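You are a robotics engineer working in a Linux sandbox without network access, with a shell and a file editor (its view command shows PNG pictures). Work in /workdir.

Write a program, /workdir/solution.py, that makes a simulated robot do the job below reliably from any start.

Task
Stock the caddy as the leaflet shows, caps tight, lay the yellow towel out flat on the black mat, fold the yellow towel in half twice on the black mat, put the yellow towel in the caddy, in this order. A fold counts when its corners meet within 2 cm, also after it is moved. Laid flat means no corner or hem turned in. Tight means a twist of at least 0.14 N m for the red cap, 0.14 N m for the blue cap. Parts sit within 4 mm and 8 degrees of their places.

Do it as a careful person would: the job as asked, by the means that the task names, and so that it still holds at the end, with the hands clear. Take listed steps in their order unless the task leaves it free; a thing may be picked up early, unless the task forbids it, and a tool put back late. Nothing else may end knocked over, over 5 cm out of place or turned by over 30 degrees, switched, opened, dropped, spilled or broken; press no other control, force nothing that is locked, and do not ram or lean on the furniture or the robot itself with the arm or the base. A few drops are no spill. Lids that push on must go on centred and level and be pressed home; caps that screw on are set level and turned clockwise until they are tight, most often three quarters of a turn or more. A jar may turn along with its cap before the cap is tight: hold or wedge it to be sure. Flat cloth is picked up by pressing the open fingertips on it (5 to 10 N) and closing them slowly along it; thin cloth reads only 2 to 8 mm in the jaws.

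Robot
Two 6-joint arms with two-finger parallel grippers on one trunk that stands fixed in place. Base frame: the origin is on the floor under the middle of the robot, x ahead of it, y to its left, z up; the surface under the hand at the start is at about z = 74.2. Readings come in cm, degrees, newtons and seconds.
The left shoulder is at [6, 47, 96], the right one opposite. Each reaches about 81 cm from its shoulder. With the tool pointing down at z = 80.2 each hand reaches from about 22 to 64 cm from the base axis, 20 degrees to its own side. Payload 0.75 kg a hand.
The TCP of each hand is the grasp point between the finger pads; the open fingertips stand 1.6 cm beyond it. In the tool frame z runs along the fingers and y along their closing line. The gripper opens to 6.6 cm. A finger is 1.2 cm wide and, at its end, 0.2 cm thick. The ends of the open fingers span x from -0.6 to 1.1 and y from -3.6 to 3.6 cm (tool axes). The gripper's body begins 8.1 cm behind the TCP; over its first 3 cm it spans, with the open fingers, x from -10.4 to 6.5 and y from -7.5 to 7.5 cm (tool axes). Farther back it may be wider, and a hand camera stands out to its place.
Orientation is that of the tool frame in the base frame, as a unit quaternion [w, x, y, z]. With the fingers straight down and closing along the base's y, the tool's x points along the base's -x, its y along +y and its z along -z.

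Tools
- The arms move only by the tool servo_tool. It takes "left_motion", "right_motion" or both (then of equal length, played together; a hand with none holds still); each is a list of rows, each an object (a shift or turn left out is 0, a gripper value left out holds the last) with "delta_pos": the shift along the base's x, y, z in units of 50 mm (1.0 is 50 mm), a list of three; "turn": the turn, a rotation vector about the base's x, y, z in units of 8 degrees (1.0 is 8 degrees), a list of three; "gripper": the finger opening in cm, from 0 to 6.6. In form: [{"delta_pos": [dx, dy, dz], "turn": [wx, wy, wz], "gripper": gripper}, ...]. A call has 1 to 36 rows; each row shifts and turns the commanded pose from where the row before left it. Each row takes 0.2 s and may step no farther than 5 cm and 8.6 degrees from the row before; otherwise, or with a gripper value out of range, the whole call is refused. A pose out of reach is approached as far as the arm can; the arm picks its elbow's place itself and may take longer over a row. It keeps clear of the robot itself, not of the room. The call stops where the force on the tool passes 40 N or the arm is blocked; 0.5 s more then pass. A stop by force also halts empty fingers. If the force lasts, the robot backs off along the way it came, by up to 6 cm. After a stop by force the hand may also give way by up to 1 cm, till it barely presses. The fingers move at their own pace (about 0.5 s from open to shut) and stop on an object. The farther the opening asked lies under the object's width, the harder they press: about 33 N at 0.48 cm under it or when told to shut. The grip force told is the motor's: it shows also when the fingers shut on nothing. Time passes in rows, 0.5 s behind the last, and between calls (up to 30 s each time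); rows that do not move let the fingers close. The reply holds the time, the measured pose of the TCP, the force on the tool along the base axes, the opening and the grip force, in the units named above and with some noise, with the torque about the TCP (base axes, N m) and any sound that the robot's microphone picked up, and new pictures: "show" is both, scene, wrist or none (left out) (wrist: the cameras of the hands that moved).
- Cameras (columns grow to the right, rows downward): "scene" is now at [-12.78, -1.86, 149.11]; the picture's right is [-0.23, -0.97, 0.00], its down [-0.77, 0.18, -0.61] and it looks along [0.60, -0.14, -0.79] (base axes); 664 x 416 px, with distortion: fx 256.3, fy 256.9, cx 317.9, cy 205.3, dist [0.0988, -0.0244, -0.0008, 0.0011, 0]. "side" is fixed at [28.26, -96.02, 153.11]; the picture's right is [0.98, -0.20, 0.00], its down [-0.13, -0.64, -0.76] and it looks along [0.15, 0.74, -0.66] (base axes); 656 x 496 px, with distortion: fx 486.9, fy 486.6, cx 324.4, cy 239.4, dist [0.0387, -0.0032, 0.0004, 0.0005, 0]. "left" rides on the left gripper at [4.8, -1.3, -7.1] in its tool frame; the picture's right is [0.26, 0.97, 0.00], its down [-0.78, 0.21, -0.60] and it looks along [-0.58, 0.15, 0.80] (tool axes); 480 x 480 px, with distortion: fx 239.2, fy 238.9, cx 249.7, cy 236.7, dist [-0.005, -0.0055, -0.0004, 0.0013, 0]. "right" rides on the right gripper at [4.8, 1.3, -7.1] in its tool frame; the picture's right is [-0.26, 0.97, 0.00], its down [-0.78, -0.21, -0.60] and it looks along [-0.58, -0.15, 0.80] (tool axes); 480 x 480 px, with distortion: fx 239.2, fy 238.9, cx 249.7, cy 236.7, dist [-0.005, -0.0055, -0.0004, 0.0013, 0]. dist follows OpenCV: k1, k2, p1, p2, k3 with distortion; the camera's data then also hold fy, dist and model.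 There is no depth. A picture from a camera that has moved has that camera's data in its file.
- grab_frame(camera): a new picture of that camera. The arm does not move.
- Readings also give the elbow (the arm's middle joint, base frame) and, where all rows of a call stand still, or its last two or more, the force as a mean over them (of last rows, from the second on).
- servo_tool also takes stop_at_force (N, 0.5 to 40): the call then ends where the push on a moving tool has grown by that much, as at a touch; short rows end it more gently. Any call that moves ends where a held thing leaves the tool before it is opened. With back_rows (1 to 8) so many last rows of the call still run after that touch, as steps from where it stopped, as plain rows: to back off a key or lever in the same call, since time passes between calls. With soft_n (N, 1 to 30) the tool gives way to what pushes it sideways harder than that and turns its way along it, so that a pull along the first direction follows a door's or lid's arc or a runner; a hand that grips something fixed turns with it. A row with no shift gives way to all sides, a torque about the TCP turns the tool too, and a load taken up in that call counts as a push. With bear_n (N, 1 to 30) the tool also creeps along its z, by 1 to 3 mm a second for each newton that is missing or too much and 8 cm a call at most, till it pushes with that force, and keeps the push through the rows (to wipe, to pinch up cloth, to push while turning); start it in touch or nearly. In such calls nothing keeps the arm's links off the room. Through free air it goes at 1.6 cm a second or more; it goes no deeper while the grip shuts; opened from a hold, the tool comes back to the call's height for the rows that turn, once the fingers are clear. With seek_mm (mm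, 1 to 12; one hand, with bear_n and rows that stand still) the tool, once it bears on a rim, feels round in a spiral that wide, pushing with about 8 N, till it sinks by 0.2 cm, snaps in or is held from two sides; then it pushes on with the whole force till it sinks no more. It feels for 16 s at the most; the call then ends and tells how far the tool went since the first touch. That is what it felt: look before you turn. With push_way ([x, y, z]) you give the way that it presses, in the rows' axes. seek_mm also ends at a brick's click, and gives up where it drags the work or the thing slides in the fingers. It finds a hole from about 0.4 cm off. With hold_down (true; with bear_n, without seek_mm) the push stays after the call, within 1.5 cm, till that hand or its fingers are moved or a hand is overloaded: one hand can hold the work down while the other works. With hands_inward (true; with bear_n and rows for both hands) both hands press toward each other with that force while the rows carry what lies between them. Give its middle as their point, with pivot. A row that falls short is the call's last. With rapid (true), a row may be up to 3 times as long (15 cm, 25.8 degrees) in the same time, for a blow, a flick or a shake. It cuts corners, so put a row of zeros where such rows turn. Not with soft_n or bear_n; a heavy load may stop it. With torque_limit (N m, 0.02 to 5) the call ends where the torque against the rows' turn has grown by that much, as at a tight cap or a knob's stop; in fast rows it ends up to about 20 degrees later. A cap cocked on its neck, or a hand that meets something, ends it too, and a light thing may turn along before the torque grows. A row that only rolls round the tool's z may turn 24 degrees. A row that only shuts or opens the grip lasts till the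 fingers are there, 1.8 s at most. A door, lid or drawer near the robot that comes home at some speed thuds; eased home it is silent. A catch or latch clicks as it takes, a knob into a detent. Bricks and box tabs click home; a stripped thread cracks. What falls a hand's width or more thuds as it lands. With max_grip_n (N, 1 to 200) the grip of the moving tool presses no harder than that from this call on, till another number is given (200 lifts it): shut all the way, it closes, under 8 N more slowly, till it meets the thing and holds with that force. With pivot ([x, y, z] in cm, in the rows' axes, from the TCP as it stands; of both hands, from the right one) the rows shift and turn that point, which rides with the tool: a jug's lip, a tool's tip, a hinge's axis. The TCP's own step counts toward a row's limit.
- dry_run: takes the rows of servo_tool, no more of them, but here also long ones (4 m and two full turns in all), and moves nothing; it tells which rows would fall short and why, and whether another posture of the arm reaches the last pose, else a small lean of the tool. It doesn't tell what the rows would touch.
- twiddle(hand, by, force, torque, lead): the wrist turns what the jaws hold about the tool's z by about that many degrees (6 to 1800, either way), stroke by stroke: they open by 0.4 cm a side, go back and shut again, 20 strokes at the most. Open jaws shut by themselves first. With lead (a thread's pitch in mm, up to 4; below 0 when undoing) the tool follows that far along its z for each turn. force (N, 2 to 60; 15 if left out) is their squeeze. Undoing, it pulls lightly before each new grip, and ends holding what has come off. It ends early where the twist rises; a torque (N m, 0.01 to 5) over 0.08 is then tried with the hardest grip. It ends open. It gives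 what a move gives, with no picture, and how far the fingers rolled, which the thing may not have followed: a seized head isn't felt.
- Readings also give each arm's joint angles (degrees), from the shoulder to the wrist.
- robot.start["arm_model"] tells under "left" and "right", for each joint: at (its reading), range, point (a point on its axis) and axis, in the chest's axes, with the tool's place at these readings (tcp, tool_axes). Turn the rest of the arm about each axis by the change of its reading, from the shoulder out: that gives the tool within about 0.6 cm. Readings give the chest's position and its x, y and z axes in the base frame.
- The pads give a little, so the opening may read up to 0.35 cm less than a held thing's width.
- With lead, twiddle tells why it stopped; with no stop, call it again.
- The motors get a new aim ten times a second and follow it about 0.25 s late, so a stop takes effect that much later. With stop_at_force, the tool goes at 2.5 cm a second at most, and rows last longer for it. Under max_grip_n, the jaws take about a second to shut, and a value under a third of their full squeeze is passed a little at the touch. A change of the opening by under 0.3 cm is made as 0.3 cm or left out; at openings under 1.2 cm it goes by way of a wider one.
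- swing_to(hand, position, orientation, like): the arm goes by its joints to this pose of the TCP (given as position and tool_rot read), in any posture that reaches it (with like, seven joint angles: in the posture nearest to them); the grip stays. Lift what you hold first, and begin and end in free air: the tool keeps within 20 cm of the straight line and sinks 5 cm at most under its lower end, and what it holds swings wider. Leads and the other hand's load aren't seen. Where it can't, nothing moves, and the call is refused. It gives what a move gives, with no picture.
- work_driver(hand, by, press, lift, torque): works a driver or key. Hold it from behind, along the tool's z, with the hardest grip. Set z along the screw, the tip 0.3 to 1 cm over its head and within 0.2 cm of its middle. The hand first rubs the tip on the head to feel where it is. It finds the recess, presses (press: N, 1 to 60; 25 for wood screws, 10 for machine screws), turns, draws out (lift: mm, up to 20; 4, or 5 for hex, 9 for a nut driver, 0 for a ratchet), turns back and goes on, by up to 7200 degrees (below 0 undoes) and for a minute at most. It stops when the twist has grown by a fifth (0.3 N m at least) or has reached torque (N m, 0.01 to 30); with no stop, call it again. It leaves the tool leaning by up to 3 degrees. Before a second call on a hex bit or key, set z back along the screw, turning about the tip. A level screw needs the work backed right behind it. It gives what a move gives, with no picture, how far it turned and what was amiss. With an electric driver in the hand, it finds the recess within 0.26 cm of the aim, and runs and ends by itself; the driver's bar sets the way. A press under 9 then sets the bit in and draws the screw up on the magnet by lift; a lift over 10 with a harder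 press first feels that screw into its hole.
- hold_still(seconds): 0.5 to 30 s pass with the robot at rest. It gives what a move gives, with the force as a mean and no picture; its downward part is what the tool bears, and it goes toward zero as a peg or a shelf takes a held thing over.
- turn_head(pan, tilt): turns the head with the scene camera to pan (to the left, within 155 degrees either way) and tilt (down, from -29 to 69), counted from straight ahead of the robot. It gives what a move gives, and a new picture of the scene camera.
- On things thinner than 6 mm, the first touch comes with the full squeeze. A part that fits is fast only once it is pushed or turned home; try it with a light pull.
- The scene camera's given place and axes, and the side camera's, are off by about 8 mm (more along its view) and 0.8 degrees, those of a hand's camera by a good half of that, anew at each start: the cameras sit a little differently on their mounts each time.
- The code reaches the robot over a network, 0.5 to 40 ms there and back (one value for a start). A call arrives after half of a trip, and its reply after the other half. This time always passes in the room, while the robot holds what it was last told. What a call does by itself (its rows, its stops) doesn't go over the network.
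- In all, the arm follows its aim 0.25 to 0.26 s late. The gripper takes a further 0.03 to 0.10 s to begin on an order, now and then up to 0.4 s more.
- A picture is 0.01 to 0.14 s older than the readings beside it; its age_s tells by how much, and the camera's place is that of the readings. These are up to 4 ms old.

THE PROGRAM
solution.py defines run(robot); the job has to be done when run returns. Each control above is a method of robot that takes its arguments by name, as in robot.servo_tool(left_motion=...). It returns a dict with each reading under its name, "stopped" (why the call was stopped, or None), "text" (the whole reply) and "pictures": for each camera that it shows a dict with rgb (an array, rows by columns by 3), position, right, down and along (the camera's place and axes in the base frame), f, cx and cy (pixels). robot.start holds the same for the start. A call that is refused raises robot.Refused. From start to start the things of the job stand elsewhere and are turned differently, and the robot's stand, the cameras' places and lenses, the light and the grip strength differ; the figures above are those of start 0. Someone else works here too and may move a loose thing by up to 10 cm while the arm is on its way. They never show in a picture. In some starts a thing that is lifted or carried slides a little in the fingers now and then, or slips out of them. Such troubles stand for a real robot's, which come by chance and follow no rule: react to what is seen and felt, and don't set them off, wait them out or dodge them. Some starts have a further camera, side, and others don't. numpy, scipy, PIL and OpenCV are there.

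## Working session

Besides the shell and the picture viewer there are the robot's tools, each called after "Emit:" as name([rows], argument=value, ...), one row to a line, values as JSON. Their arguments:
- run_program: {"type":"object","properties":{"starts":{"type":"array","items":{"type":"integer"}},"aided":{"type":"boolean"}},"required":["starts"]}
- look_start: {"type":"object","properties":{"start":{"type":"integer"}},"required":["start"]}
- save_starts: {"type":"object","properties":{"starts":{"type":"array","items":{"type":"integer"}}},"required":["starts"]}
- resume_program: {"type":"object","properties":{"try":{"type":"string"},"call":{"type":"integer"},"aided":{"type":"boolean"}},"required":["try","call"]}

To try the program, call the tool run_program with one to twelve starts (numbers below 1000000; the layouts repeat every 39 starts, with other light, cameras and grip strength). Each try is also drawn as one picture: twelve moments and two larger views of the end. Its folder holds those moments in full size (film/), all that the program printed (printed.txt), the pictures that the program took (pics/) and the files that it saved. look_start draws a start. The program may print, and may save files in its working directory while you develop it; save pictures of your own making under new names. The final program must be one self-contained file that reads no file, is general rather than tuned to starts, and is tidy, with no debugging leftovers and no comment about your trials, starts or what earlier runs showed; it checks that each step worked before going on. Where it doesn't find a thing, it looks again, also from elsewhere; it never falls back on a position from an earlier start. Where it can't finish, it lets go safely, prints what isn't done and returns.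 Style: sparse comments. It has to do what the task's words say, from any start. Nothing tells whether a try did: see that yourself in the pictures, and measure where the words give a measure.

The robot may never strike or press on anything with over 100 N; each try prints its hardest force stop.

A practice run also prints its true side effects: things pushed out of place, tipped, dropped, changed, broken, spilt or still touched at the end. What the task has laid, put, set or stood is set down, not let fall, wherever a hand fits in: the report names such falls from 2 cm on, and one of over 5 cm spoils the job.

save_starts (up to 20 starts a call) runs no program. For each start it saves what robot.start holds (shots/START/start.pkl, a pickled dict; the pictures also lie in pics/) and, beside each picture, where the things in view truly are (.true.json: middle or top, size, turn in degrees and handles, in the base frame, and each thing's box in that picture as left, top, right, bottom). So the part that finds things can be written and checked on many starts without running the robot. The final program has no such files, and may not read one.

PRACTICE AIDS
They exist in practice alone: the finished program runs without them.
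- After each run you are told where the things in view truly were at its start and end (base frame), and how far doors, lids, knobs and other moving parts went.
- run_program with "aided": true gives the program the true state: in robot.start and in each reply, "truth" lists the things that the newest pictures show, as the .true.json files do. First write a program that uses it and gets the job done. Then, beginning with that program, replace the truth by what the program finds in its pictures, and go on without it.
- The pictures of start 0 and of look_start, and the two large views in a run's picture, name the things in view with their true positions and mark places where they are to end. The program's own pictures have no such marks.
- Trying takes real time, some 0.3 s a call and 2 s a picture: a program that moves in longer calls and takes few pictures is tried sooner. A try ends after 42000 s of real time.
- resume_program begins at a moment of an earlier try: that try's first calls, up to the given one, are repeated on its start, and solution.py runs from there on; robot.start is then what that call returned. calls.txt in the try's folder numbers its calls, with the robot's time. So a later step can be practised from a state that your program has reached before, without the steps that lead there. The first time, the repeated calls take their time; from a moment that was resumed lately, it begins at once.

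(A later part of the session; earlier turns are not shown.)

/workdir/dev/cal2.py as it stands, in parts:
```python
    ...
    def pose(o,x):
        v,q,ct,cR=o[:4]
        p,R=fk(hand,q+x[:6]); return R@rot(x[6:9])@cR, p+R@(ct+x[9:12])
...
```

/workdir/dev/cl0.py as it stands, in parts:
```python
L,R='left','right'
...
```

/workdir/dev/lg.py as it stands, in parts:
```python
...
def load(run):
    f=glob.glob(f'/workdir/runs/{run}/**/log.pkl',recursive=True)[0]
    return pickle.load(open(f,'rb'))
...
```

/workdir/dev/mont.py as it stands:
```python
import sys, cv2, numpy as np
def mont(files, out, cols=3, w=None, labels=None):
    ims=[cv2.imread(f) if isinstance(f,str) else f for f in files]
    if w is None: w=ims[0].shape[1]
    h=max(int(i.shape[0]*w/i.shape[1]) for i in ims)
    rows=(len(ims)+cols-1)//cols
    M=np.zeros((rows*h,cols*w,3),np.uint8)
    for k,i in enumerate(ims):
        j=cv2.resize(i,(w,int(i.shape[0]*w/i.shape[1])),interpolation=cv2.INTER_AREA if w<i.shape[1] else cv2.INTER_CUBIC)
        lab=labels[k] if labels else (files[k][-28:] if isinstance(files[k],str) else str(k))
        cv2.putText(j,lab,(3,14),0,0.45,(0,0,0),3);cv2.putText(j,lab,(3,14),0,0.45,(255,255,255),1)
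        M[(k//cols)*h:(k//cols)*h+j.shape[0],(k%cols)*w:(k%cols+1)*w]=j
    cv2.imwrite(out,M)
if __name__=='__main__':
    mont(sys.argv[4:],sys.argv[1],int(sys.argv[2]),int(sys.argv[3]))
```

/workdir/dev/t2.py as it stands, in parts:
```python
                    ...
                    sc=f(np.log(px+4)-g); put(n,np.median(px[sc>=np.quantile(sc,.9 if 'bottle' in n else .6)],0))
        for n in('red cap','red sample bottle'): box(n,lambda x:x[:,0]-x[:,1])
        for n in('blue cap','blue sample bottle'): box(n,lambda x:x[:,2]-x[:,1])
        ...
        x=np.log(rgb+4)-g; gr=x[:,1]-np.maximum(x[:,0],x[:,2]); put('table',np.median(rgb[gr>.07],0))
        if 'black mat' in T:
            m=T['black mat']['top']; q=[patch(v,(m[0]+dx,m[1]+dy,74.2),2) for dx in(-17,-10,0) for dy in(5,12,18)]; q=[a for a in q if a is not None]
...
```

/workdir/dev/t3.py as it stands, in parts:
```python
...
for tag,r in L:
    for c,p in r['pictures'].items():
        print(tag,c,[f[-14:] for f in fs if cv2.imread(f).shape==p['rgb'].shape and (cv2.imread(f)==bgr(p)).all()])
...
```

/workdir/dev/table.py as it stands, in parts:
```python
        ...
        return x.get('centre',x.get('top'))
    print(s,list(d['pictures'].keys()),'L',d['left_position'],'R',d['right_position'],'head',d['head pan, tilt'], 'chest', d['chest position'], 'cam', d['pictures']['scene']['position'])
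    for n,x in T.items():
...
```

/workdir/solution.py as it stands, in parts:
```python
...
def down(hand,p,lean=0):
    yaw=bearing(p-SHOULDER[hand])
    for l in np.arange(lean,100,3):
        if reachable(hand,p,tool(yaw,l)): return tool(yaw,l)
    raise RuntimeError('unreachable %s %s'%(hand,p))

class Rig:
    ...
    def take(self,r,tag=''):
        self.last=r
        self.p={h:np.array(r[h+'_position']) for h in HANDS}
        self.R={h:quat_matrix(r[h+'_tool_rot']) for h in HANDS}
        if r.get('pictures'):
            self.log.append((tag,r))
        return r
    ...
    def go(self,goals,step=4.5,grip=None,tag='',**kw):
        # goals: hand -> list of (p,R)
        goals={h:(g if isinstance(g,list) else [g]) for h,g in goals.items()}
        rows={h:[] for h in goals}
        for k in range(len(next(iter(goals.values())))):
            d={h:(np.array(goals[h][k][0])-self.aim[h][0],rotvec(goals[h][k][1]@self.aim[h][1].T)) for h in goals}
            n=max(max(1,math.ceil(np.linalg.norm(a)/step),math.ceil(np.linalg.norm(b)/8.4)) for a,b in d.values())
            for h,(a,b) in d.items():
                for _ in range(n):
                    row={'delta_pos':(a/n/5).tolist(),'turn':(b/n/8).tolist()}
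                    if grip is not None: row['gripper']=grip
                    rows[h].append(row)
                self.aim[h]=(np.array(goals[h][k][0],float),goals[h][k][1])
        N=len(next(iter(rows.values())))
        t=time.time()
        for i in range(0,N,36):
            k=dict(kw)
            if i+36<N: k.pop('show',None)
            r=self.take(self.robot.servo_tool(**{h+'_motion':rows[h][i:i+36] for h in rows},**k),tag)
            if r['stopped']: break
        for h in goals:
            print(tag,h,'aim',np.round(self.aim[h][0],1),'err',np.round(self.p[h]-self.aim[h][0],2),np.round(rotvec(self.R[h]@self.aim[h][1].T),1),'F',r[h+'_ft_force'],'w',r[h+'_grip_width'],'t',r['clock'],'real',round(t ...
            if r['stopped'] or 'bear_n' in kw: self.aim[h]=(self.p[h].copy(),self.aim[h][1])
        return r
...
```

```bash
mkdir -p /workdir/src; cd /workdir; cat > src/10_base.py <<'EOF'
"""Stocks the caddy, then lays out, folds and stows the towel. Centimetres, degrees, newtons."""
import math
from collections import namedtuple

import cv2
import numpy as np
from scipy.ndimage import map_coordinates
from scipy.optimize import least_squares
from scipy.spatial.transform import Rotation

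TABLE, MAT_TOP, CADDY_TOP, CADDY_FLOOR = 74.0, 74.2, 77.65, 74.4
MAT_SIZE = (42.0, 44.0)
RING_INNER, RING_OUTER, RING_SPACING, RINGS_TO_BAY = 2.514, 3.175, 11.58, 14.47
BOTTLE_RADIUS, BOTTLE_HEIGHT, SHOULDER_HEIGHT, NECK_RADIUS, MOUTH_RADIUS = 2.4, 8.6, 6.3, 1.7, 1.45
CAP_RADIUS, CAP_HEIGHT = 2.1, 1.6
COLOURS = ("red", "blue")

UPPER_ARM, FOREARM, HAND, UPPER_ARM_BEND = 30.58, 30.0, 19.97, 11.25
WIDE_OPEN = 6.6
UP = np.array([0.0, 0.0, 1.0])
DOWN = [0, 0, -1]
TIP = np.array([0.3, 0.0, 1.6])
# One finger's outline as its camera sees it: tool frame, y counted from the pad.
FINGER = np.array([[1.264, 1.41, -1.0], [0.827, 0.016, 1.6], [-0.211, 0.0, 1.6], [-1.109, 0.24, -1.0]])


class Failure(Exception):
    """A step did not work."""


# ---------------------------------------------------------------- geometry

def vec(*values):
    return np.array(values, float)


def norm(v):
    return float(np.linalg.norm(v))


def unit(v):
    return np.asarray(v, float) / max(norm(v), 1e-9)


def at_height(point, z):
    return vec(point[0], point[1], z)


def span(a, b):
    return math.hypot(a[0] - b[0], a[1] - b[1])


def heading(angle):
    return vec(math.cos(math.radians(angle)), math.sin(math.radians(angle)), 0)


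def bearing(v):
    return math.degrees(math.atan2(v[1], v[0]))


def wrap(angle, period=360.0):
    return (angle + period / 2) % period - period / 2


def rot(x, y, z):
    return Rotation.from_rotvec([x, y, z], degrees=True).as_matrix()


def rotvec(matrix):
    return Rotation.from_matrix(matrix).as_rotvec(degrees=True)


def ramp(value, low, high):
    return np.clip((value - low) / (high - low), 0, 1)


def tool(yaw, lean=0.0):
    """Fingers down, their tips swung out by `lean` toward `yaw`; they close across that way."""
    return rot(0, 0, yaw) @ rot(0, -lean, 0) @ np.diag([-1.0, 1.0, -1.0])


def circle(radius, z=0.0, count=48):
    a = np.linspace(0, 2 * np.pi, count, endpoint=False)
    return np.column_stack([radius * np.cos(a), radius * np.sin(a), np.full(count, z)])


def line(a, b, count, margin=0.04):
    return np.asarray(a, float) + np.subtract(b, a) * np.linspace(margin, 1 - margin, count)[:, None]


class Pose(namedtuple("Pose", "p R")):
    def at(self, local):
        return self.p + np.asarray(local) @ self.R.T

    def local(self, point):
        return (np.asarray(point) - self.p) @ self.R

    def carry(self, other):
        return Pose(self.at(other.p), self.R @ other.R)

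    def relative(self, other):
        return Pose(self.local(other.p), self.R.T @ other.R)

    def shifted(self, shift):
        return Pose(self.p + shift, self.R)

    def raised(self, rise):
        return self.shifted(rise * UP)

    def nudged(self, change):
        return Pose(self.p + change[:3], rot(*change[3:]) @ self.R)


def placing(local, point, R):
    """The pose with axes R that brings its own point `local` to `point`."""
    return Pose(point - R @ local, R)


def upright(point, yaw=0.0):
    return Pose(np.asarray(point, float), rot(0, 0, yaw))


EOF
cat > src/20_vision.py <<'EOF'
# ---------------------------------------------------------------- pictures

def colour_cast(rgb):
    """The camera's tint, taken from the dark grey things in a picture."""
    pixels = cv2.blur(rgb, (3, 3)).reshape(-1, 3)[::5].astype(np.float32)
    tint = np.log(pixels + 4)
    tint -= tint.mean(1, keepdims=True)
    tint = tint[(pixels.mean(1) > 20) & (pixels.mean(1) < 100)]
    cast = np.zeros(3, np.float32)
    for tolerance in (0.2, 0.1, 0.06):
        cast = np.median(tint[abs(tint - cast).max(1) < tolerance], 0)
    return cast


class View:
    """A picture, the pose of its camera, and maps of how much each pixel is of each colour."""

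    def __init__(self, picture, pose, cast):
        self.pose = pose
        self.K = np.array([[picture["f"], 0, picture["cx"]],
                           [0, picture.get("fy", picture["f"]), picture["cy"]], [0, 0, 1.0]])
        self.dist = np.array(picture.get("dist", [0.0] * 5), float)
        rgb = cv2.GaussianBlur(picture["rgb"].astype(np.float32), (0, 0), 0.7)
        self.rgb = rgb = (rgb + 4) / np.exp(cast)
        self.clear = np.ones(rgb.shape[:2], np.float32)
        r, g, b = rgb[..., 0], rgb[..., 1], rgb[..., 2]
        warm, cool, light = np.log(r / g), np.log(b / g), rgb.mean(2)
        self.share = {
            "green": ramp(np.minimum(-0.55 * warm, -cool), 0.04, 0.11),
            "yellow": ramp(-cool, 0.3, 0.55) * ramp(warm, -0.2, -0.05) * ramp(warm, 0.65, 0.45),
            "red": ramp(warm, 0.2, 0.45) * ramp(cool, -0.55, -0.35),
            "blue": ramp(cool, 0.12, 0.28),
        }
        plain = 1 - np.minimum(sum(self.share.values()), 1)
        self.share["white"] = plain * ramp(light, 105, 140)
        self.share["dark"] = plain - self.share["white"]
        self.field = {"light": light, "white": rgb.min(2), "red": r - (g + b) / 2, "blue": b - (r + g) / 2,
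                      "yellow": (r + g) / 2 - b, "not green": (r + b) / 2 - g, "shade": -light}

    def project(self, points, pose=None):
        c = (pose or self.pose).local(np.atleast_2d(points))
        depth = np.maximum(c[..., 2], 1e-3)
        x, y = c[..., 0] / depth, c[..., 1] / depth
        k1, k2, p1, p2, k3 = self.dist
        r2 = np.minimum(x * x + y * y, 3.0)
        scale = 1 + r2 * (k1 + r2 * (k2 + r2 * k3))
        u = x * scale + 2 * p1 * x * y + p2 * (r2 + 2 * x * x)
        v = y * scale + p1 * (r2 + 2 * y * y) + 2 * p2 * x * y
        return np.stack([u * self.K[0, 0] + self.K[0, 2], v * self.K[1, 1] + self.K[1, 2]], -1)

    def rays(self, pixels):
        flat = cv2.undistortPointsIter(np.asarray(pixels, float).reshape(-1, 1, 2), self.K, self.dist,
                                       None, None, (3, 30, 1e-8)).reshape(-1, 2)
        return np.column_stack([flat, np.ones(len(flat))]) @ self.pose.R.T

    def on_plane(self, pixels, z):
        rays = self.rays(pixels)
        return self.pose.p + rays * ((z - self.pose.p[2]) / rays[:, 2])[:, None]

    def hide(self, points, margin):
        mask = np.zeros(self.clear.shape, np.uint8)
        pixels = np.clip(self.project(points), -4000, 4000).astype(np.int32)
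        cv2.fillConvexPoly(mask, cv2.convexHull(pixels), 1)
        self.clear[cv2.dilate(mask, np.ones((2 * margin + 1,) * 2)) > 0] = 0

    def hide_fingers(self, hand, width):
        back = FINGER[[1, 2]] + 2.75 * (FINGER[[0, 3]] - FINGER[[1, 2]])
        for side in (1, -1):
            self.hide(hand.at((np.vstack([FINGER, back]) + vec(0, width / 2, 0)) * vec(1, side, 1)), 4)


class Chart:
    """A grid on the table, onto which pictures are laid as if seen from above."""

    def __init__(self, low, high, cell):
        self.low, self.cell = vec(*low[:2]), cell
        axes = [np.arange(low[i], high[i], cell) for i in (0, 1)]
        self.xy = np.stack(np.meshgrid(*axes, indexing="ij"), -1)

    def lay(self, view, image, z):
        points = np.dstack([self.xy, np.full(self.xy.shape[:2], z)])
        pixels = np.clip(view.project(points), -9, 9999).astype(np.float32)
        return cv2.remap((image * view.clear).astype(np.float32), pixels, None, cv2.INTER_LINEAR)

    def mean(self, image, outer, inner=-1.0):
        reach = int(outer / self.cell) + 1
        radius = np.hypot(*np.mgrid[-reach:reach + 1, -reach:reach + 1]) * self.cell
        kernel = ((radius <= outer) & (radius > inner)).astype(np.float32)
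        return cv2.filter2D(image, -1, kernel / kernel.sum(), borderType=cv2.BORDER_CONSTANT)

    def peak(self, score):
        index = np.unravel_index(score.argmax(), score.shape)
        return self.xy[index], float(score[index])

    def distance(self, point):
        return np.linalg.norm(self.xy - point[:2], axis=2)


WORKTOP = Chart((14, -88), (72, 58), 0.4)


# ---------------------------------------------------------------- fitting outlines to edges

def outline(view, field, points, pose=None):
    """An edge with `field` high on its left, as (view, field, pixels, outward normals)."""
    pixels = view.project(points, pose)
    along = np.gradient(pixels, axis=0)
    along /= np.linalg.norm(along, axis=1, keepdims=True) + 1e-9
    return view, field, pixels, np.column_stack([-along[:, 1], along[:, 0]])


def silhouette(view, field, points, count=60):
    pixels, normals = view.project(points), circle(1, count=count)[:, :2]
    return view, field, pixels[(pixels @ normals.T).argmax(0)], normals


def edge_hits(view, field, pixels, normals, reach):
    steps = np.arange(-reach, reach + 0.01, 0.5)
    probes = pixels[:, None] + normals[:, None] * steps[None, :, None]
    where = [probes[..., 1], probes[..., 0]]
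    fall = -np.gradient(map_coordinates(view.field[field], where, order=1, mode="nearest"), axis=1)
    clear = map_coordinates(view.clear, where, order=0) > 0
    fall[~clear] = 0
    rows, best = np.arange(len(pixels)), np.clip(fall.argmax(1), 1, len(steps) - 2)
    before, top, after = (fall[rows, best + k] for k in (-1, 0, 1))
    offset = steps[best] + 0.5 * np.clip(0.5 * (before - after) / (before - 2 * top + after - 1e-9), -1, 1)
    return pixels + normals * offset[:, None], top > 1.2, clear[:, len(steps) // 2]


def fit_edges(model, spread, reaches):
    """Finds the parameters, near zero, at which model(parameters) lies on the pictures' edges.

    Also returns the share of the visible outline that found its edge."""
    spread = np.array(spread, float)
    x = np.zeros(len(spread))
    for reach in reaches:
        edges = model(x)
        normals = np.vstack([edge[3] for edge in edges])
        hits, found, visible = map(np.concatenate, zip(*(edge_hits(*edge, reach) for edge in edges)))
        scale = max(reach / 6, 0.4)

        def misses(trial):
            return ((np.vstack([edge[2] for edge in model(trial)]) - hits) * normals).sum(1)[found]

        for _ in range(4):
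            miss = misses(x)
            slopes = np.column_stack([misses(x + step) - miss for step in np.diag(spread * 0.01)]) / 0.01
            weighted = slopes.T / (scale ** 2 + miss ** 2) * 0.2
            x = x - spread * np.linalg.solve(weighted @ slopes + np.eye(len(x)), weighted @ miss + x / spread)
    return x, float((abs(misses(x)) < 1.3).sum() / max(visible.sum(), 20))


def fit_mount(view, width):
    """Where a hand's camera truly sits, from the fingers in its picture (view in the tool frame)."""
    def model(shift):
        camera, edges = view.pose.shifted(start + shift), []
        for side in (1, -1):
            corners = ((FINGER + vec(0, width / 2, 0)) * vec(1, side, 1))[::side]
            for a, b, count in zip(corners, corners[1:], (14, 5, 14)):
                edges.append(outline(view, "shade", line(a, b, count, 1.1 / count), camera))
        return edges

    light = np.log(cv2.GaussianBlur(view.field["light"], (0, 0), 1.3) + 10)
    slope = np.dstack([cv2.Sobel(light, cv2.CV_32F, 1, 0), cv2.Sobel(light, cv2.CV_32F, 0, 1)])
    shifts = np.mgrid[-36:37:2, -36:37:2].reshape(2, -1).T
    start, options = np.zeros(3), []
    for depth in np.arange(-1.8, 1.81, 0.2):
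        edges = model(view.pose.R[:, 2] * depth)
        pixels, normals = (np.vstack([edge[k] for edge in edges]) for k in (2, 3))
        q = np.clip(np.round(pixels + shifts[:, None]).astype(int), 0, vec(*light.shape[::-1]).astype(int) - 1)
        score = np.clip((slope[q[..., 1], q[..., 0]] * normals).sum(2), -0.6, 0.6).sum(1)
        across = -shifts[score.argmax()] / view.K[0, 0] * (9.3 - depth)
        options.append((score.max(), view.pose.R @ vec(*across, depth)))
    start = max(options, key=lambda option: option[0])[1]
    return view.pose.shifted(start + fit_edges(model, [0.5] * 3, (7, 5, 3, 2.5))[0])


# ---------------------------------------------------------------- finding the rigid things

def spot_mat(view):
    chart = Chart((10, -75), (100, 40), 0.5)
    green, dark = (chart.lay(view, view.share[k], MAT_TOP) for k in ("green", "dark"))
    rows, columns = (int(side / chart.cell) for side in MAT_SIZE)

    def box(image, grow):
        size = (columns + grow, rows + grow)
        return cv2.boxFilter(image, -1, size, normalize=False, borderType=cv2.BORDER_CONSTANT)

    rim = 8 * (rows + columns)
    place, score = chart.peak((box(green, 8) - box(green, 0)) / rim + (box(dark - green, 0) - box(dark - green, -8)) / rim)
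    return upright(at_height(place, MAT_TOP)) if score > 0.6 else None


def mat_edges(view, mat, camera):
    corners = mat.at(np.array([[-1, -1, 0], [1, -1, 0], [1, 1, 0], [-1, 1, 0]]) * vec(*MAT_SIZE, 0) / 2)
    return [outline(view, "not green", line(corners[k - 1], corners[k], 40), camera) for k in range(4)]


def spot_wells(view, chart=WORKTOP):
    scores = {}
    for colour in COLOURS:
        paint = chart.lay(view, view.share[colour], CADDY_TOP)
        scores[colour] = chart.mean(paint, RING_OUTER, RING_INNER) - chart.mean(paint, 1.8) - chart.mean(paint, 4.8, 3.9)
    pairs = []
    for first, second in (COLOURS, COLOURS[::-1]):
        one, score = chart.peak(scores[first])
        other, more = chart.peak(scores[second] * (abs(chart.distance(one) - RING_SPACING) < 1.2))
        pairs.append((min(score, more), {first: at_height(one, CADDY_TOP), second: at_height(other, CADDY_TOP)}))
    score, wells = max(pairs, key=lambda pair: pair[0])
    return wells if score > 0.2 else None


def fit_well(view, colour, guess, reaches=(12, 7, 4, 2.5)):
    def model(shift):
        return [outline(view, colour, guess + shift + circle(RING_OUTER)),
                outline(view, colour, guess + shift + circle(RING_INNER)[::-1])]

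    shift, quality = fit_edges(model, (0.8, 0.8, 0.3), reaches)
    return guess + shift, quality


def cap_scores(view, chart, colour):
    paint = chart.lay(view, view.share[colour], TABLE + 0.6 * CAP_HEIGHT)
    white = chart.lay(view, view.share["white"], TABLE + 0.6 * CAP_HEIGHT)
    return chart.mean(paint, 1.9) - chart.mean(paint, 4.0, 3.1) - 0.7 * chart.mean(white, 3.0)


def bottle_scores(view, chart, colour):
    white, paint = view.share["white"], view.share[colour]
    other = view.share[COLOURS[1 - COLOURS.index(colour)]]
    shoulder = chart.lay(view, white, TABLE + SHOULDER_HEIGHT + 0.5)
    top = chart.mean(shoulder, 2.2, 1.2) - chart.mean(shoulder, 4.6, 3.4)
    body = chart.mean(chart.lay(view, white + paint, TABLE + 2.0), 2.2)
    label = chart.mean(chart.lay(view, paint - other, TABLE + 3.0), 2.6)
    return np.minimum(top + 0.15, body) * ramp(label, -0.03, 0.05)


def part_edges(view, part, foot):
    if part.kind == "cap":
        points = np.vstack([circle(CAP_RADIUS, z, 120) for z in (0, CAP_HEIGHT)])
        return [silhouette(view, part.colour, foot.at(points))]
    profile = ((BOTTLE_RADIUS, 0.2), (BOTTLE_RADIUS, SHOULDER_HEIGHT), (NECK_RADIUS, BOTTLE_HEIGHT))
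    return [silhouette(view, "white", foot.at(np.vstack([circle(r, z, 120) for r, z in profile]))),
            outline(view, "shade", foot.at(circle(MOUTH_RADIUS, BOTTLE_HEIGHT)))]


def fit_part(view, part, guess, spread=(0.8, 0.8, 0.3), tilt=0.05):
    """The pose of a part's foot, from its outline."""
    scale = view.K[0, 0] / norm(guess.at(part.height * UP) - view.pose.p)

    def foot(x):
        return placing(part.height * UP, guess.at(part.height * UP) + x[:3], rot(x[3], x[4], 0) @ guess.R)

    reaches = [max(scale * r, 2.5) for r in (0.8, 0.5, 0.3, 0.15, 0.08)]
    x, quality = fit_edges(lambda x: part_edges(view, part, foot(x)), (*spread, tilt, tilt), reaches)
    return foot(x), quality


class Part:
    def __init__(self, colour, kind):
        self.colour, self.kind, self.name = colour, kind, f"{colour} {kind}"
        self.radius, self.height = (CAP_RADIUS, CAP_HEIGHT) if kind == "cap" else (BOTTLE_RADIUS, BOTTLE_HEIGHT)
        self.place = None
        self.done = False

    def spot(self, view, chart=WORKTOP):
        place, score = chart.peak((cap_scores if self.kind == "cap" else bottle_scores)(view, chart, self.colour))
        self.score = score  #dbg
        return at_height(place, TABLE) if score > 0.5 else None


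EOF
cat > dev/lib.py <<'EOF'
import sys, glob, pickle, json, os
sys.path.insert(0,'/workdir/dev')
from mont import mont
for _f in sorted(glob.glob('/workdir/src/[1-8]*.py')):
    exec(compile(open(_f).read(),_f,'exec'))
np.set_printoptions(suppress=True,precision=2,linewidth=200)
def rawpose(p): return Pose(np.array(p['position'],float),Rotation.from_matrix(np.column_stack([p['right'],p['down'],p['along']])).as_matrix())
def rawview(p): return View(p,rawpose(p),colour_cast(p['rgb']))
def shot(s): return pickle.load(open(f'/workdir/shots/{s}/start.pkl','rb'))
def truths(s,c='scene'): return {t['name']:t for t in json.load(open(f'/workdir/shots/{s}/pics/000_{c}.true.json'))['things']}
def show(v): return np.ascontiguousarray(np.clip(v.rgb[...,::-1],0,255).astype(np.uint8))
def dots(im,px,col=(0,255,255),r=1):
    for a in np.asarray(px).reshape(-1,2):
        if abs(a).max()<5000: cv2.circle(im,(int(a[0]*16),int(a[1]*16)),r*12,col,-1,cv2.LINE_AA,4)
    return im
EOF
cat > dev/t4.py <<'EOF'
exec(open('/workdir/dev/lib.py').read())
import time
for s in range(40):
    r=shot(s); T=truths(s); v=rawview(r['pictures']['scene']); t=time.time()
    m=spot_mat(v); tm=np.array(T['black mat']['top']); o=[s,'mat',None if m is None else (m.p-tm)[:2].round(1)]
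    w=spot_wells(v); o+=['wells',None if w is None else (w['red']-tm-vec(7.97,-30.7,0))[:2].round(1)]
    for k in('bottle','cap'):
        for c in COLOURS:
            p=Part(c,k); q=p.spot(v); tr=T[c+(' cap' if k=='cap' else ' sample bottle')]['centre']
            o+=['|',None if q is None else round(span(q,tr),1),round(p.score,2)]
    print(*o,round(time.time()-t,2))
EOF
python3 dev/t4.py
```

```text
0 mat [0.5 0. ] wells None | 0.3 0.98 | 0.2 0.96 | 0.2 0.97 | 0.4 0.96 0.07
1 mat [0. 0.] wells [-1.3 -0.1] | 0.4 0.8 | 0.6 0.79 | 1.9 1.0 | 1.4 0.99 0.06
2 mat [0.  0.5] wells [-0.5 -0.1] | 0.4 0.87 | 1.0 0.83 | 0.4 1.0 | 0.6 1.0 0.07
3 mat [ 0.5 -1.5] wells [ 0.3 -2.1] | 1.7 0.96 | 2.2 0.88 | 1.7 0.97 | 2.1 0.97 0.07
4 mat [-1.  -0.5] wells [-1.3 -1.3] | 0.5 0.85 | 0.6 0.86 | 1.3 1.0 | 1.2 1.0 0.07
5 mat [2.5 0. ] wells [ 2.3 -0.9] | 2.6 0.99 | 2.5 0.98 | 2.5 0.98 | 2.1 0.96 0.06
6 mat [ 0.  -0.5] wells [-0.9 -1.3] | 0.6 0.94 | 0.4 0.92 | 0.4 0.96 | 0.2 0.99 0.07
7 mat [1.5 0.5] wells [0.5 0.3] | 2.1 0.91 | 1.3 0.86 | 1.7 1.0 | 1.7 0.97 0.06
8 mat [0.5 0.5] wells [0.7 0.1] | 0.8 0.94 | 0.4 0.95 | 0.6 0.98 | 0.2 0.97 0.06
9 mat [ 0.5 -0.5] wells [-0.5 -0.7] | 1.4 0.87 | 1.4 0.77 | 1.3 1.0 | 1.2 0.99 0.06
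10 mat [-5.5  1. ] wells [-2.9  1.5] | 1.4 0.93 | 1.4 0.84 | 2.4 0.97 | 2.1 0.99 0.06
11 mat [ 0.5 -0.5] wells [-0.9  0.3] | 0.6 0.95 | 0.7 0.88 | 1.5 0.97 | 1.7 0.98 0.06
12 mat [ 0.5 -1. ] wells [ 0.3 -1.3] | 0.6 0.97 | 0.7 0.96 | 1.4 0.97 | 0.9 0.98 0.06
13 mat [1.5 0. ] wells [ 2.3 -1.1] | 0.8 0.98 | 0.3 0.94 | 0.6 0.95 | 0.1 0.94 0.06
14 mat [0. 1.] wells [-0.5  0.5] | 1.6 0.98 | 1.4 0.94 | 1.3 0.94 | 1.4 0.93 0.06
15 mat [2. 2.] wells [1.5 1.1] | 3.3 0.96 | 3.7 0.96 | 3.2 0.96 | 2.7 0.96 0.06
16 mat [-1.   2.5] wells [-2.7  3.1] | 2.3 0.99 | 2.6 0.95 | 2.4 0.95 | 2.3 0.93 0.06
17 mat [-1.  1.] wells [-0.5  1.1] | 1.0 0.9 | 1.5 0.9 | 2.4 1.0 | 2.4 0.99 0.06
18 mat [2. 0.] wells [ 1.5 -0.1] | 1.9 0.97 | 1.4 0.91 | 1.3 0.99 | 1.6 0.97 0.06
19 mat [-1.5  2. ] wells None | 1.8 0.89 | 2.1 0.88 | 2.3 0.99 | 2.2 1.0 0.06
20 mat [-0.5  0. ] wells [-1.3  0.1] | 0.3 0.97 | 0.2 0.95 | 1.3 0.99 | 0.7 0.99 0.07
21 mat [0.  1.5] wells [-0.5  1.9] | 1.2 0.99 | 1.2 0.95 | 1.3 0.93 | 1.4 0.93 0.07
22 mat [ 0.5 -1. ] wells [ 0.3 -1.3] | 1.5 0.94 | 1.1 0.93 | 1.8 1.0 | 1.3 1.0 0.06
23 mat [1.  0.5] wells [-0.1  0.7] | 0.9 0.97 | 1.0 0.9 | 0.1 1.0 | 0.0 0.99 0.06
24 mat [-0.5  0.5] wells [-1.3  0.5] | 0.7 0.98 | 0.6 0.92 | 1.0 0.98 | 1.2 0.99 0.06
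25 mat [0. 1.] wells [-0.5  0.7] | 1.2 1.0 | 1.4 0.97 | 1.0 0.93 | 1.1 0.94 0.06
26 mat [ 1.  -0.5] wells [ 0.5 -0.9] | 1.3 0.94 | 1.2 0.92 | 0.4 0.98 | 0.4 0.98 0.06
27 mat [1.  0.5] wells [0.7 0.7] | 1.5 0.89 | 1.6 0.87 | 0.4 1.0 | 0.4 1.0 0.06
28 mat [0.  0.5] wells [-1.1  1.1] | 1.1 0.98 | 1.1 0.89 | 1.0 0.99 | 1.0 1.0 0.07
29 mat [1.5 1. ] wells [1.3 0.9] | 2.3 0.97 | 1.8 0.92 | 1.4 1.0 | 2.4 0.9 0.07
30 mat [0.  1.5] wells [-0.7  2.1] | 1.0 0.97 | 1.1 0.96 | 1.5 0.97 | 1.6 0.98 0.07
31 mat [0. 0.] wells [-0.9  0.1] | 0.6 0.92 | 0.8 0.91 | 1.2 1.0 | 0.4 1.0 0.07
32 mat [ 1. -1.] wells [ 0.7 -2.1] | 2.2 0.88 | 2.1 0.89 | 1.2 1.0 | 0.9 1.0 0.07
33 mat [ 2.  -0.5] wells [ 1.5 -0.5] | 2.0 0.94 | 2.2 0.94 | 2.2 0.97 | 1.9 0.97 0.06
34 mat [0.5 2.5] wells [0.3 1.9] | 2.7 0.97 | 2.5 0.93 | 2.6 0.98 | 2.2 0.97 0.06
35 mat [2.5 1.5] wells [3.1 0.7] | 2.8 0.95 | 2.7 0.92 | 2.1 1.0 | 1.7 0.99 0.06
36 mat [0. 0.] wells [-1.1  0.5] | 0.3 0.99 | 0.5 0.89 | 0.8 0.99 | 0.3 0.98 0.06
37 mat [-0.5  0.5] wells [-1.3 -0.1] | 0.7 0.94 | 0.6 0.9 | 1.4 0.99 | 1.4 0.99 0.06
38 mat [ 0.5 -0.5] wells [ 0.1 -0.7] | 0.3 0.95 | 0.2 0.92 | 1.6 0.54 | 0.2 0.99 0.06
39 mat [-1.  2.] wells [-1.3  2.3] | 2.5 0.88 | 1.9 0.85 | 2.1 1.0 | 2.1 1.0 0.06
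```

```bash
cd /workdir; cat > src/30_rig.py <<'EOF'
# ---------------------------------------------------------------- the robot

def camera_pose(picture):
    axes = np.column_stack([picture["right"], picture["down"], picture["along"]])
    return Pose(vec(*picture["position"]), Rotation.from_matrix(axes).as_matrix())


class Arm:
    """`read` and `aim` are poses as the motors count them; all others are true poses."""

    def __init__(self, name, side):
        self.name, self.side, self.shoulder = name, side, vec(6, 47 * side, 96)
        self.offsets = np.zeros(6)
        self.mount = self.cast = self.read = self.aim = self.width = None
        self.parked = Pose(vec(22, 54 * side, 106), tool(15 * side))

    def joints(self, pose):
        wrist = pose.p - HAND * pose.R[:, 2] - self.shoulder
        d = min(norm(wrist), UPPER_ARM + FOREARM - 1e-6)
        inner = math.degrees(math.acos((UPPER_ARM ** 2 + d * d - FOREARM ** 2) / (2 * UPPER_ARM * d)))
        bend = math.degrees(math.acos((d * d - UPPER_ARM ** 2 - FOREARM ** 2) / (2 * UPPER_ARM * FOREARM)))
        upper = math.degrees(math.atan2(math.hypot(*wrist[:2]), wrist[2])) - inner
        hand = (rot(0, 0, bearing(wrist)) @ rot(0, upper + bend, 0)).T @ pose.R
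        roll, pitch = bearing(hand[:, 2]), math.degrees(math.acos(np.clip(hand[2, 2], -1, 1)))
        if abs(roll) > 90:
            roll, pitch = wrap(roll + 180), -pitch
        twist = bearing(((rot(0, 0, roll) @ rot(0, pitch, 0)).T @ hand)[:, 0])
        return vec(bearing(wrist), upper - UPPER_ARM_BEND, bend + UPPER_ARM_BEND, roll, pitch, twist)

    def forward(self, q):
        upper, fore = (rot(0, 0, q[0]) @ rot(0, angle, 0) for angle in (q[1] + UPPER_ARM_BEND, q[1] + q[2]))
        R = fore @ rot(0, 0, q[3]) @ rot(0, q[4], 0) @ rot(0, 0, q[5])
        return Pose(self.shoulder + UPPER_ARM * upper[:, 2] + FOREARM * fore[:, 2] + HAND * R[:, 2], R)

    @property
    def pose(self):
        return self.forward(self.joints(self.read) + self.offsets)

    def reaches(self, pose):
        q = self.joints(pose)
        return -95 < q[1] < 66 and 32 < q[2] < 165 and 12 < q[4] < 120 and abs(q[5]) < 165

    def outward(self, point):
        return bearing(point - self.shoulder)

    def facing(self, point, lean=0.0, turn=0.0):
        """The pose at `point` with the least lean, from `lean` on, that is in reach."""
        for angle in np.arange(lean, 90, 2.0):
            pose = Pose(point, tool(self.outward(point), angle) @ rot(0, 0, -turn))
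            if self.reaches(pose):
                return pose
        raise Failure(f"the {self.name} hand can't reach that far")


class Rig:
    def __init__(self, robot):
        self.robot = robot
        self.arms = self.left, self.right = Arm("left", 1), Arm("right", -1)
        self.scene_error, self.scene_cast = np.zeros(6), None
        self.note(robot.start)
        for arm in self.arms:
            arm.aim = arm.read

    def note(self, reply):
        for arm in self.arms:
            w, x, y, z = reply[arm.name + "_tool_rot"]
            arm.read = Pose(vec(*reply[arm.name + "_position"]), Rotation.from_quat([x, y, z, w]).as_matrix())
            arm.width = reply[arm.name + "_grip_width"]
        return reply

    def play(self, rows, **options):
        count = len(next(iter(rows.values())))
        for first in range(0, count, 36):
            motions = {arm.name + "_motion": rows[arm][first:first + 36] for arm in rows}
            reply = self.note(self.robot.servo_tool(**motions, **options))
            LOG[-1]["aim"] = {arm.name: tuple(arm.aim) for arm in self.arms}  #dbg
            if reply["stopped"]:
                break
        if reply["stopped"] or "bear_n" in options:
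            for arm in rows:
                arm.aim = arm.read
        return reply

    def command(self, paths, step=4.5, grip=None, **options):
        """Takes the arms, in step with each other, through poses as the motors count them."""
        rows = {arm: [] for arm in paths}
        for goals in zip(*paths.values()):
            legs = [(goal.p - arm.aim.p, rotvec(goal.R @ arm.aim.R.T)) for arm, goal in zip(paths, goals)]
            count = max(max(1, math.ceil(norm(shift) / step), math.ceil(norm(turn) / 8.4)) for shift, turn in legs)
            for arm, goal, (shift, turn) in zip(paths, goals, legs):
                row = {"delta_pos": (shift / count / 5).tolist(), "turn": (turn / count / 8).tolist()}
                if grip is not None:
                    row["gripper"] = grip
                rows[arm] += [row] * count
                arm.aim = goal
        reply = self.play(rows, **options)
        if reply["stopped"] and not {"bear_n", "torque_limit", "stop_at_force"} & set(options):
            raise Failure(reply["stopped"])
        return reply

    def move(self, paths, **options):
        return self.command({arm: [arm.forward(arm.joints(pose) - arm.offsets) for pose in path]
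                             for arm, path in paths.items()}, **options)

    def settle(self, goals, tolerance=0.15, tries=4):
        """Works off what friction has left of the way to the goals."""
        for _ in range(tries):
            misses = {arm: np.r_[goal.p - arm.pose.p, rotvec(goal.R @ arm.pose.R.T)] for arm, goal in goals.items()}
            if all(norm(miss[:3]) < tolerance and norm(miss[3:]) < 8 * tolerance for miss in misses.values()):
                return
            self.command({arm: [arm.aim.nudged(miss)] for arm, miss in misses.items()})

    def travel(self, arm, goal, height, **options):
        """Up, across at no less than `height`, and down."""
        here = arm.pose
        path = [pose.raised(max(height - pose.p[2], 0)) for pose in (here, goal)]
        path = [pose if arm.reaches(pose) else arm.facing(pose.p) for pose in path]
        self.move({arm: path[here.p[2] >= height:] + [goal] * bool(goal.p[2] < height)}, **options)

    def jaws(self, arms, *widths, **options):
        return self.play({arm: [{"gripper": float(width)} for width in widths] for arm in arms}, **options)

    def press(self, arm, force, rows, **options):
        return self.play({arm: [{"delta_pos": [0, 0, 0]}] * rows}, bear_n=force, push_way=DOWN, **options)

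    def park(self, *arms):
        for arm in arms:
            if norm(arm.pose.p - arm.parked.p) > 4:
                self.travel(arm, arm.parked, 98)

    def picture(self, camera):
        return self.robot.grab_frame(camera=camera)["pictures"][camera]

    def look(self, arm):
        view = View(self.picture(arm.name), arm.pose.carry(arm.mount), arm.cast)
        view.hide_fingers(arm.pose, arm.width)
        return view

    def overview(self):
        picture = self.picture("scene")
        return View(picture, camera_pose(picture).nudged(self.scene_error), self.scene_cast)

    def calibrate(self):
        """Finds the mat, and from its edges how far the joints and the cameras are off."""
        self.move({arm: [arm.pose.raised(8), arm.parked] for arm in self.arms}, grip=WIDE_OPEN)
        for pan, tilt in ((-25, 40), (15, 40), (-6, 48))[::-1]:
            picture = self.note(self.robot.turn_head(pan=pan, tilt=tilt))["pictures"]["scene"]
            self.scene_cast = colour_cast(picture["rgb"])
            scene = View(picture, camera_pose(picture), self.scene_cast)
            mat = spot_mat(scene)
            if mat:
                break
        else:
            raise Failure("the black mat is not in sight")
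        shots = [shot for arm in self.arms for shot in self.shots_of_mat(arm, mat)]

        def model(x):
            placed = upright(mat.p + vec(x[0], x[1], 0), x[2])
            edges = mat_edges(scene, placed, scene.pose.nudged(x[3:9]))
            for arm, q, view in shots:
                offsets = x[9:15] if arm is self.left else x[15:21]
                edges += mat_edges(view, placed, arm.forward(q + offsets).carry(arm.mount))
            return edges

        spread = [2, 2, 1.5] + [0.9] * 6 + [0.7, 1, 1, 1.5, 1.5, 4] * 2
        x, quality = fit_edges(model, spread, (40, 30, 20, 12, 7, 4, 3))
        note("cal", x, quality, mat.p + vec(x[0], x[1], 0) - truth("black mat", "top"))  #dbg
        self.scene_error, self.left.offsets, self.right.offsets = x[3:9], x[9:15], x[15:21]
        return upright(mat.p + vec(x[0], x[1], 0), x[2])

    def shots_of_mat(self, arm, mat):
        taken = []
        for swing, turn, z in ((-8, 20, 101), (10, -20, 95), (0, 0, 90)):
            way = heading(arm.outward(mat.p) + swing * arm.side)
            point = at_height(arm.shoulder + way * min(span(mat.p, arm.shoulder) - 8, 50), z)
            self.travel(arm, arm.facing(point, -8, turn * arm.side), 96)
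            taken.append((arm.read, self.picture(arm.name)))
        self.park(arm)
        read, picture = taken[0]
        rgb = np.mean([shot["rgb"] for _, shot in taken], 0).astype(np.uint8)
        arm.cast = colour_cast(np.vstack([shot["rgb"] for _, shot in taken]))
        arm.mount = fit_mount(View({**picture, "rgb": rgb}, read.relative(camera_pose(picture)), arm.cast), arm.width)
        note("mount", arm.name, arm.mount.p)  #dbg
        shots = []
        for read, picture in taken:
            view = View(picture, read.carry(arm.mount), arm.cast)
            view.hide_fingers(read, arm.width)
            shots.append((arm, arm.joints(read), view))
        return shots


EOF
cat > src/40_parts.py <<'EOF'
# ---------------------------------------------------------------- bottles and caps

GRIP = vec(0.2, 0, 0)
GRIP_HEIGHT = {"bottle": 6.0, "cap": 1.9}
CARRY_HEIGHT = 93.0
TIGHT = 0.25


class Stocker:
    def __init__(self, rig, mat):
        self.rig, self.mat = rig, mat
        self.parts = [Part(colour, kind) for kind in ("bottle", "cap") for colour in COLOURS]
        self.wells, self.mouths, self.cloth = None, {}, np.zeros((0, 2))

    def survey(self):
        self.rig.park(*self.rig.arms)
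        view = self.rig.overview()
        self.wells = self.wells or spot_wells(view)
        for part in self.parts:
            if not part.done:
                part.place = part.spot(view)
                note("survey", part.name, part.place - foot_of(part), part.score)  #dbg
        self.cloth = WORKTOP.xy[WORKTOP.lay(view, view.share["yellow"], TABLE + 1) > 0.5]

    def clearance(self, point, part):
        gaps = [span(point, other.place) - other.radius for other in self.parts
                if other is not part and other.place is not None]
        return min(gaps + [np.linalg.norm(self.cloth - point[:2], axis=1).min(initial=20) + 1])

    def grasp_axes(self, arm, part):
        options = []
        for turn in range(-90, 91, 15):
            pose = arm.facing(part.place + GRIP_HEIGHT[part.kind] * UP, 0, turn)
            room = min(self.clearance(pose.at(vec(0, y, 0)), part) for y in (-4.5, 4.5))
            options.append((abs(turn) * (0.01 + abs(pose.R[2, 1])) - min(room, 2.5), pose.R))
        return min(options, key=lambda option: option[0])[1]

    def find_below(self, arm, part):
        view = self.rig.look(arm)
        place = part.spot(view, Chart(part.place - 13, part.place + 13, 0.25))
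        if place is None:
            raise Failure(f"the {part.name} is not where it was")
        foot, quality = fit_part(view, part, upright(place))
        note("below", arm.name, part.name, "coarse", place - foot.p, part.score, "err", foot.p - foot_of(part), quality)  #dbg
        part.place = at_height(foot.p, TABLE)
        return foot

    def find_in_hand(self, arm, part, held):
        if abs(arm.width + 0.15 - 2 * part.radius) > 0.55:
            raise Failure(f"the {part.name} is not in the fingers")
        view = self.rig.look(arm)
        foot, quality = fit_part(view, part, arm.pose.carry(held), (0.5, 0.5, 0.5), 4)
        new = arm.pose.relative(foot)
        note("hand", arm.name, part.name, arm.width, new.p, rotvec(foot.R)[:2], quality, "err", foot.p - foot_of(part))  #dbg
        view.hide(foot.at(np.vstack([circle(part.radius, z) for z in (0, min(part.height, SHOULDER_HEIGHT))])), 3)
        return new, view

    def pick(self, arm, part):
        rig, grip_height = self.rig, GRIP_HEIGHT[part.kind]
        for _ in range(4):
            R, expected = self.grasp_axes(arm, part), part.place
            above = placing(GRIP, expected + (part.height + 7) * UP, R)
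            rig.travel(arm, above if arm.reaches(above) else arm.facing(above.p), CARRY_HEIGHT, grip=WIDE_OPEN)
            foot = self.find_below(arm, part)
            if span(foot.p, expected) > 2.5:
                continue
            hover = placing(GRIP, foot.p + (part.height + 3) * UP, R)
            rig.move({arm: [hover]})
            rig.settle({arm: hover}, 0.3)
            foot = self.find_below(arm, part)
            if span(foot.p, hover.p) < 1.5:
                break
        else:
            raise Failure(f"the {part.name} won't stay put")
        grasp = placing(GRIP, foot.p + grip_height * UP, R)
        rig.command({arm: [arm.aim.shifted(grasp.p - arm.pose.p)]}, step=2.0)
        rig.settle({arm: grasp})
        note("grasp", arm.pose.p - grasp.p)  #dbg
        rig.jaws([arm], 0, max_grip_n=25)
        held = arm.pose.relative(foot)
        rig.move({arm: [grasp.raised(3)]}, step=1.5)
        return self.find_in_hand(arm, part, held)[0]

    def holding(self, arm, held, foot, yaw):
        """The hand's pose that stands the held part upright with its foot at `foot`."""
        R = Rotation.align_vectors([UP], [arm.pose.R @ held.R[:, 2]])[0].as_matrix() @ arm.pose.R
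        return placing(held.p, foot, rot(0, 0, yaw - bearing(R[:, 1]) + 90) @ R)

    def let_go(self, arm, part, rise):
        self.rig.jaws([arm], 2 * part.radius + 0.6, WIDE_OPEN)
        self.rig.move({arm: [arm.pose.raised(rise)]}, step=2.5)

    def relay(self, part):
        """The left hand brings a part to where the right hand reaches it."""
        rig, arm = self.rig, self.rig.left
        held = self.pick(arm, part)
        spots = [vec(x, y, TABLE) for x in range(27, 40) for y in range(-12, 7)]

        def cost(spot):
            margins = vec(*MAT_SIZE) / 2 - abs(self.mat.local(spot)[:2])
            return (max(span(spot, one.shoulder) for one in rig.arms) + 5 * max(7.5 - self.clearance(spot, part), 0)
                    + 50 * (abs(margins[1]) < 3.2 or margins[0] < 4.5))

        spot = min(spots, key=cost)
        if abs(self.mat.local(spot)[1]) < MAT_SIZE[1] / 2:
            spot = at_height(spot, MAT_TOP)
        rig.travel(arm, self.holding(arm, held, spot + 3 * UP, arm.outward(spot)), CARRY_HEIGHT)
        held = self.find_in_hand(arm, part, held)[0]
        hover = self.holding(arm, held, spot + 0.9 * UP, arm.outward(spot))
        rig.move({arm: [hover]}, step=2.0)
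        rig.settle({arm: hover}, 0.3)
        rig.press(arm, 3, 5)
        part.place = at_height(arm.pose.carry(held).p, TABLE)
        note("put", arm.pose.carry(held).p - spot)  #dbg
        self.let_go(arm, part, part.height)
        rig.park(arm)

    def fetch(self, part):
        arm = self.rig.right
        if not arm.reaches(Pose(part.place + 9 * UP, tool(arm.outward(part.place)))):
            self.relay(part)
        return self.pick(arm, part)

    def seat_bottle(self, part, held):
        rig, arm, well = self.rig, self.rig.right, self.wells[part.colour]
        yaw = arm.outward(well)
        rig.travel(arm, self.holding(arm, held, well + 5 * UP + 2 * heading(yaw), yaw), CARRY_HEIGHT)
        held, view = self.find_in_hand(arm, part, held)
        well, quality = fit_well(view, part.colour, well, (20, 12, 7, 4, 2.5))
        note("well", well - well_of(part), quality)  #dbg
        rig.move({arm: [self.holding(arm, held, well + 1.2 * UP, yaw)]}, step=2.0)
        for rise in (0.8, 0.4):
            rig.settle({arm: self.holding(arm, held, well + rise * UP, yaw)}, 0.07)
            held, view = self.find_in_hand(arm, part, held)
            well, quality = fit_well(view, part.colour, well)
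            note("well", well - well_of(part), quality, "off", arm.pose.carry(held).p - well, "true", foot_of(part) - well_of(part))  #dbg
        for seek in (None, 4, 7):
            reply = rig.press(arm, 8 if seek else 4, 12, **({"seek_mm": seek} if seek else {}))
            depth = well[2] - arm.pose.carry(held).p[2]
            note("sink", seek, depth, arm.pose.carry(held).p - well, reply["stopped"], reply["text"][:150] if seek else "")  #dbg
            if depth > 1.0:
                break
        rig.press(arm, 15, 6)
        note("home", arm.pose.carry(held).p - well)  #dbg
        foot = arm.pose.carry(held).p
        self.let_go(arm, part, 7)
        foot, quality = fit_part(rig.look(arm), part, upright(foot))
        note("seated", foot.p - well, quality, "true", foot_of(part) - well_of(part), truth(part.colour + " sample bottle", "tilt"))  #dbg
        self.mouths[part.colour] = foot.at(BOTTLE_HEIGHT * UP)
        part.place, part.done = well, True

    def screw_cap(self, part, held):
        rig, arm, mouth = self.rig, self.rig.right, self.mouths[part.colour]
        bottle, yaw = Part(part.colour, "bottle"), arm.outward(mouth)
        rig.travel(arm, self.holding(arm, held, mouth + 3 * UP + 4 * heading(yaw), yaw), CARRY_HEIGHT)
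        held, view = self.find_in_hand(arm, part, held)
        foot, quality = fit_part(view, bottle, upright(mouth - BOTTLE_HEIGHT * UP))
        note("mouth", foot.at(BOTTLE_HEIGHT * UP) - mouth, quality)  #dbg
        mouth = foot.at(BOTTLE_HEIGHT * UP)
        rig.move({arm: [self.holding(arm, held, mouth + rise * UP, yaw) for rise in (3, 1.2)]}, step=2.0)
        for rise in (0.8, 0.4):
            rig.settle({arm: self.holding(arm, held, mouth + rise * UP, yaw)}, 0.07)
        held, view = self.find_in_hand(arm, part, held)
        note("over", arm.pose.carry(held).p - mouth, "true", foot_of(part) - foot_of(bottle))  #dbg
        rig.press(arm, 4, 6)
        held, view = self.find_in_hand(arm, part, held)
        note("on", arm.pose.carry(held).p - mouth, "true", foot_of(part) - foot_of(bottle), yaws(part))  #dbg
        for _ in range(2):
            reply = rig.note(rig.robot.twiddle(hand=arm.name, by=540, force=20, torque=TIGHT, lead=3))
            arm.aim = arm.read
            rig.look(arm)
            note("twiddle", reply["text"].split("left_position")[0], reply["text"].split("tilt:")[-1], reply["stopped"], arm.pose.p - mouth, "true", foot_of(part) - foot_of(bottle), yaws(part))  #dbg
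        self.let_go(arm, part, 7)
        rig.look(arm)
        part.place, part.done = mouth, True

    def stock(self):
        self.survey()
        for part in self.parts:
            held = self.fetch(part)
            (self.screw_cap if part.kind == "cap" else self.seat_bottle)(part, held)
            self.rig.park(self.rig.right)


EOF
cat > src/90_main.py <<'EOF'
def run(robot):
    rig = Rig(robot)
    mat = rig.calibrate()
    Stocker(rig, mat).stock()
EOF
cat > dev/foot.py <<'EOF'


# ---- development harness
import pickle, traceback, time as _time
LOG, TRUTH, NOTES = [], {}, []
np.set_printoptions(suppress=True, precision=2, linewidth=200)
def _fmt(a):
    if isinstance(a, (float, np.floating)): return '%.2f' % a
    if isinstance(a, np.ndarray) and a.ndim == 1: return '[' + ' '.join('%.2f' % x for x in a) + ']'
    return str(a).replace('\n', ' ')
def note(*a):
    NOTES.append('%d %s' % (len(LOG) - 1, ' '.join(map(_fmt, a))))
    if ECHO: print(NOTES[-1])
ECHO = False
def truth(name, key):
    return np.array(TRUTH[name][key], float) if name in TRUTH and key in TRUTH[name] else np.full(3, np.nan)
def _tn(part): return part.colour + (' cap' if part.kind == 'cap' else ' sample bottle')
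def foot_of(part): return truth(_tn(part), 'centre') - part.height / 2 * UP
def well_of(part): return at_height(truth('black mat', 'top') + vec(7.97, -36.5 + (5.79 if part.colour == 'red' else -5.79), 0), CADDY_TOP)
def yaws(part): return 'yaw cap %s bottle %s tilt %s' % (truth(part.colour + ' cap', 'yaw'), truth(part.colour + ' sample bottle', 'yaw'), truth(part.colour + ' cap', 'tilt'))
class _Tap:
    def __init__(self, robot):
        self._r, self.Refused, self.start = robot, robot.Refused, robot.start
        self._keep('start', {}, robot.start)
    def _keep(self, name, args, reply):
        r = dict(reply); r['pictures'] = {c: {k: v for k, v in p.items() if k != 'rgb'} for c, p in reply.get('pictures', {}).items()}
        LOG.append({'call': name, 'args': args, 'reply': r, 'real': _time.time()})
        for t in reply.get('truth') or []: TRUTH[t['name']] = t
    def __getattr__(self, name):
        def call(**args):
            reply = getattr(self._r, name)(**args); self._keep(name, args, reply); return reply
        return call
_run = run
def run(robot):
    try:
        _run(_Tap(robot))
    except Exception:
        note('EXC', traceback.format_exc()); print(traceback.format_exc()[-330:])
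    finally:
        if not ECHO:
            pickle.dump(LOG, open('log.pkl', 'wb')); open('notes.txt', 'w').write('\n'.join(NOTES) + '\n')
EOF
cat > dev/build.sh <<'EOF'
#!/bin/bash
# dev/build.sh [main file] -> dev build;  dev/build.sh final -> clean build
cd /workdir
if [ "$1" = final ]; then cat src/[1-9]*.py | grep -v '#dbg' > solution.py
else cat src/[1-8]*.py ${1:-src/90_main.py} dev/foot.py > solution.py; fi
python3 -c "import ast;ast.parse(open('solution.py').read())" && wc -l solution.py
EOF
chmod +x dev/build.sh; dev/build.sh
```

```text
813 solution.py
```

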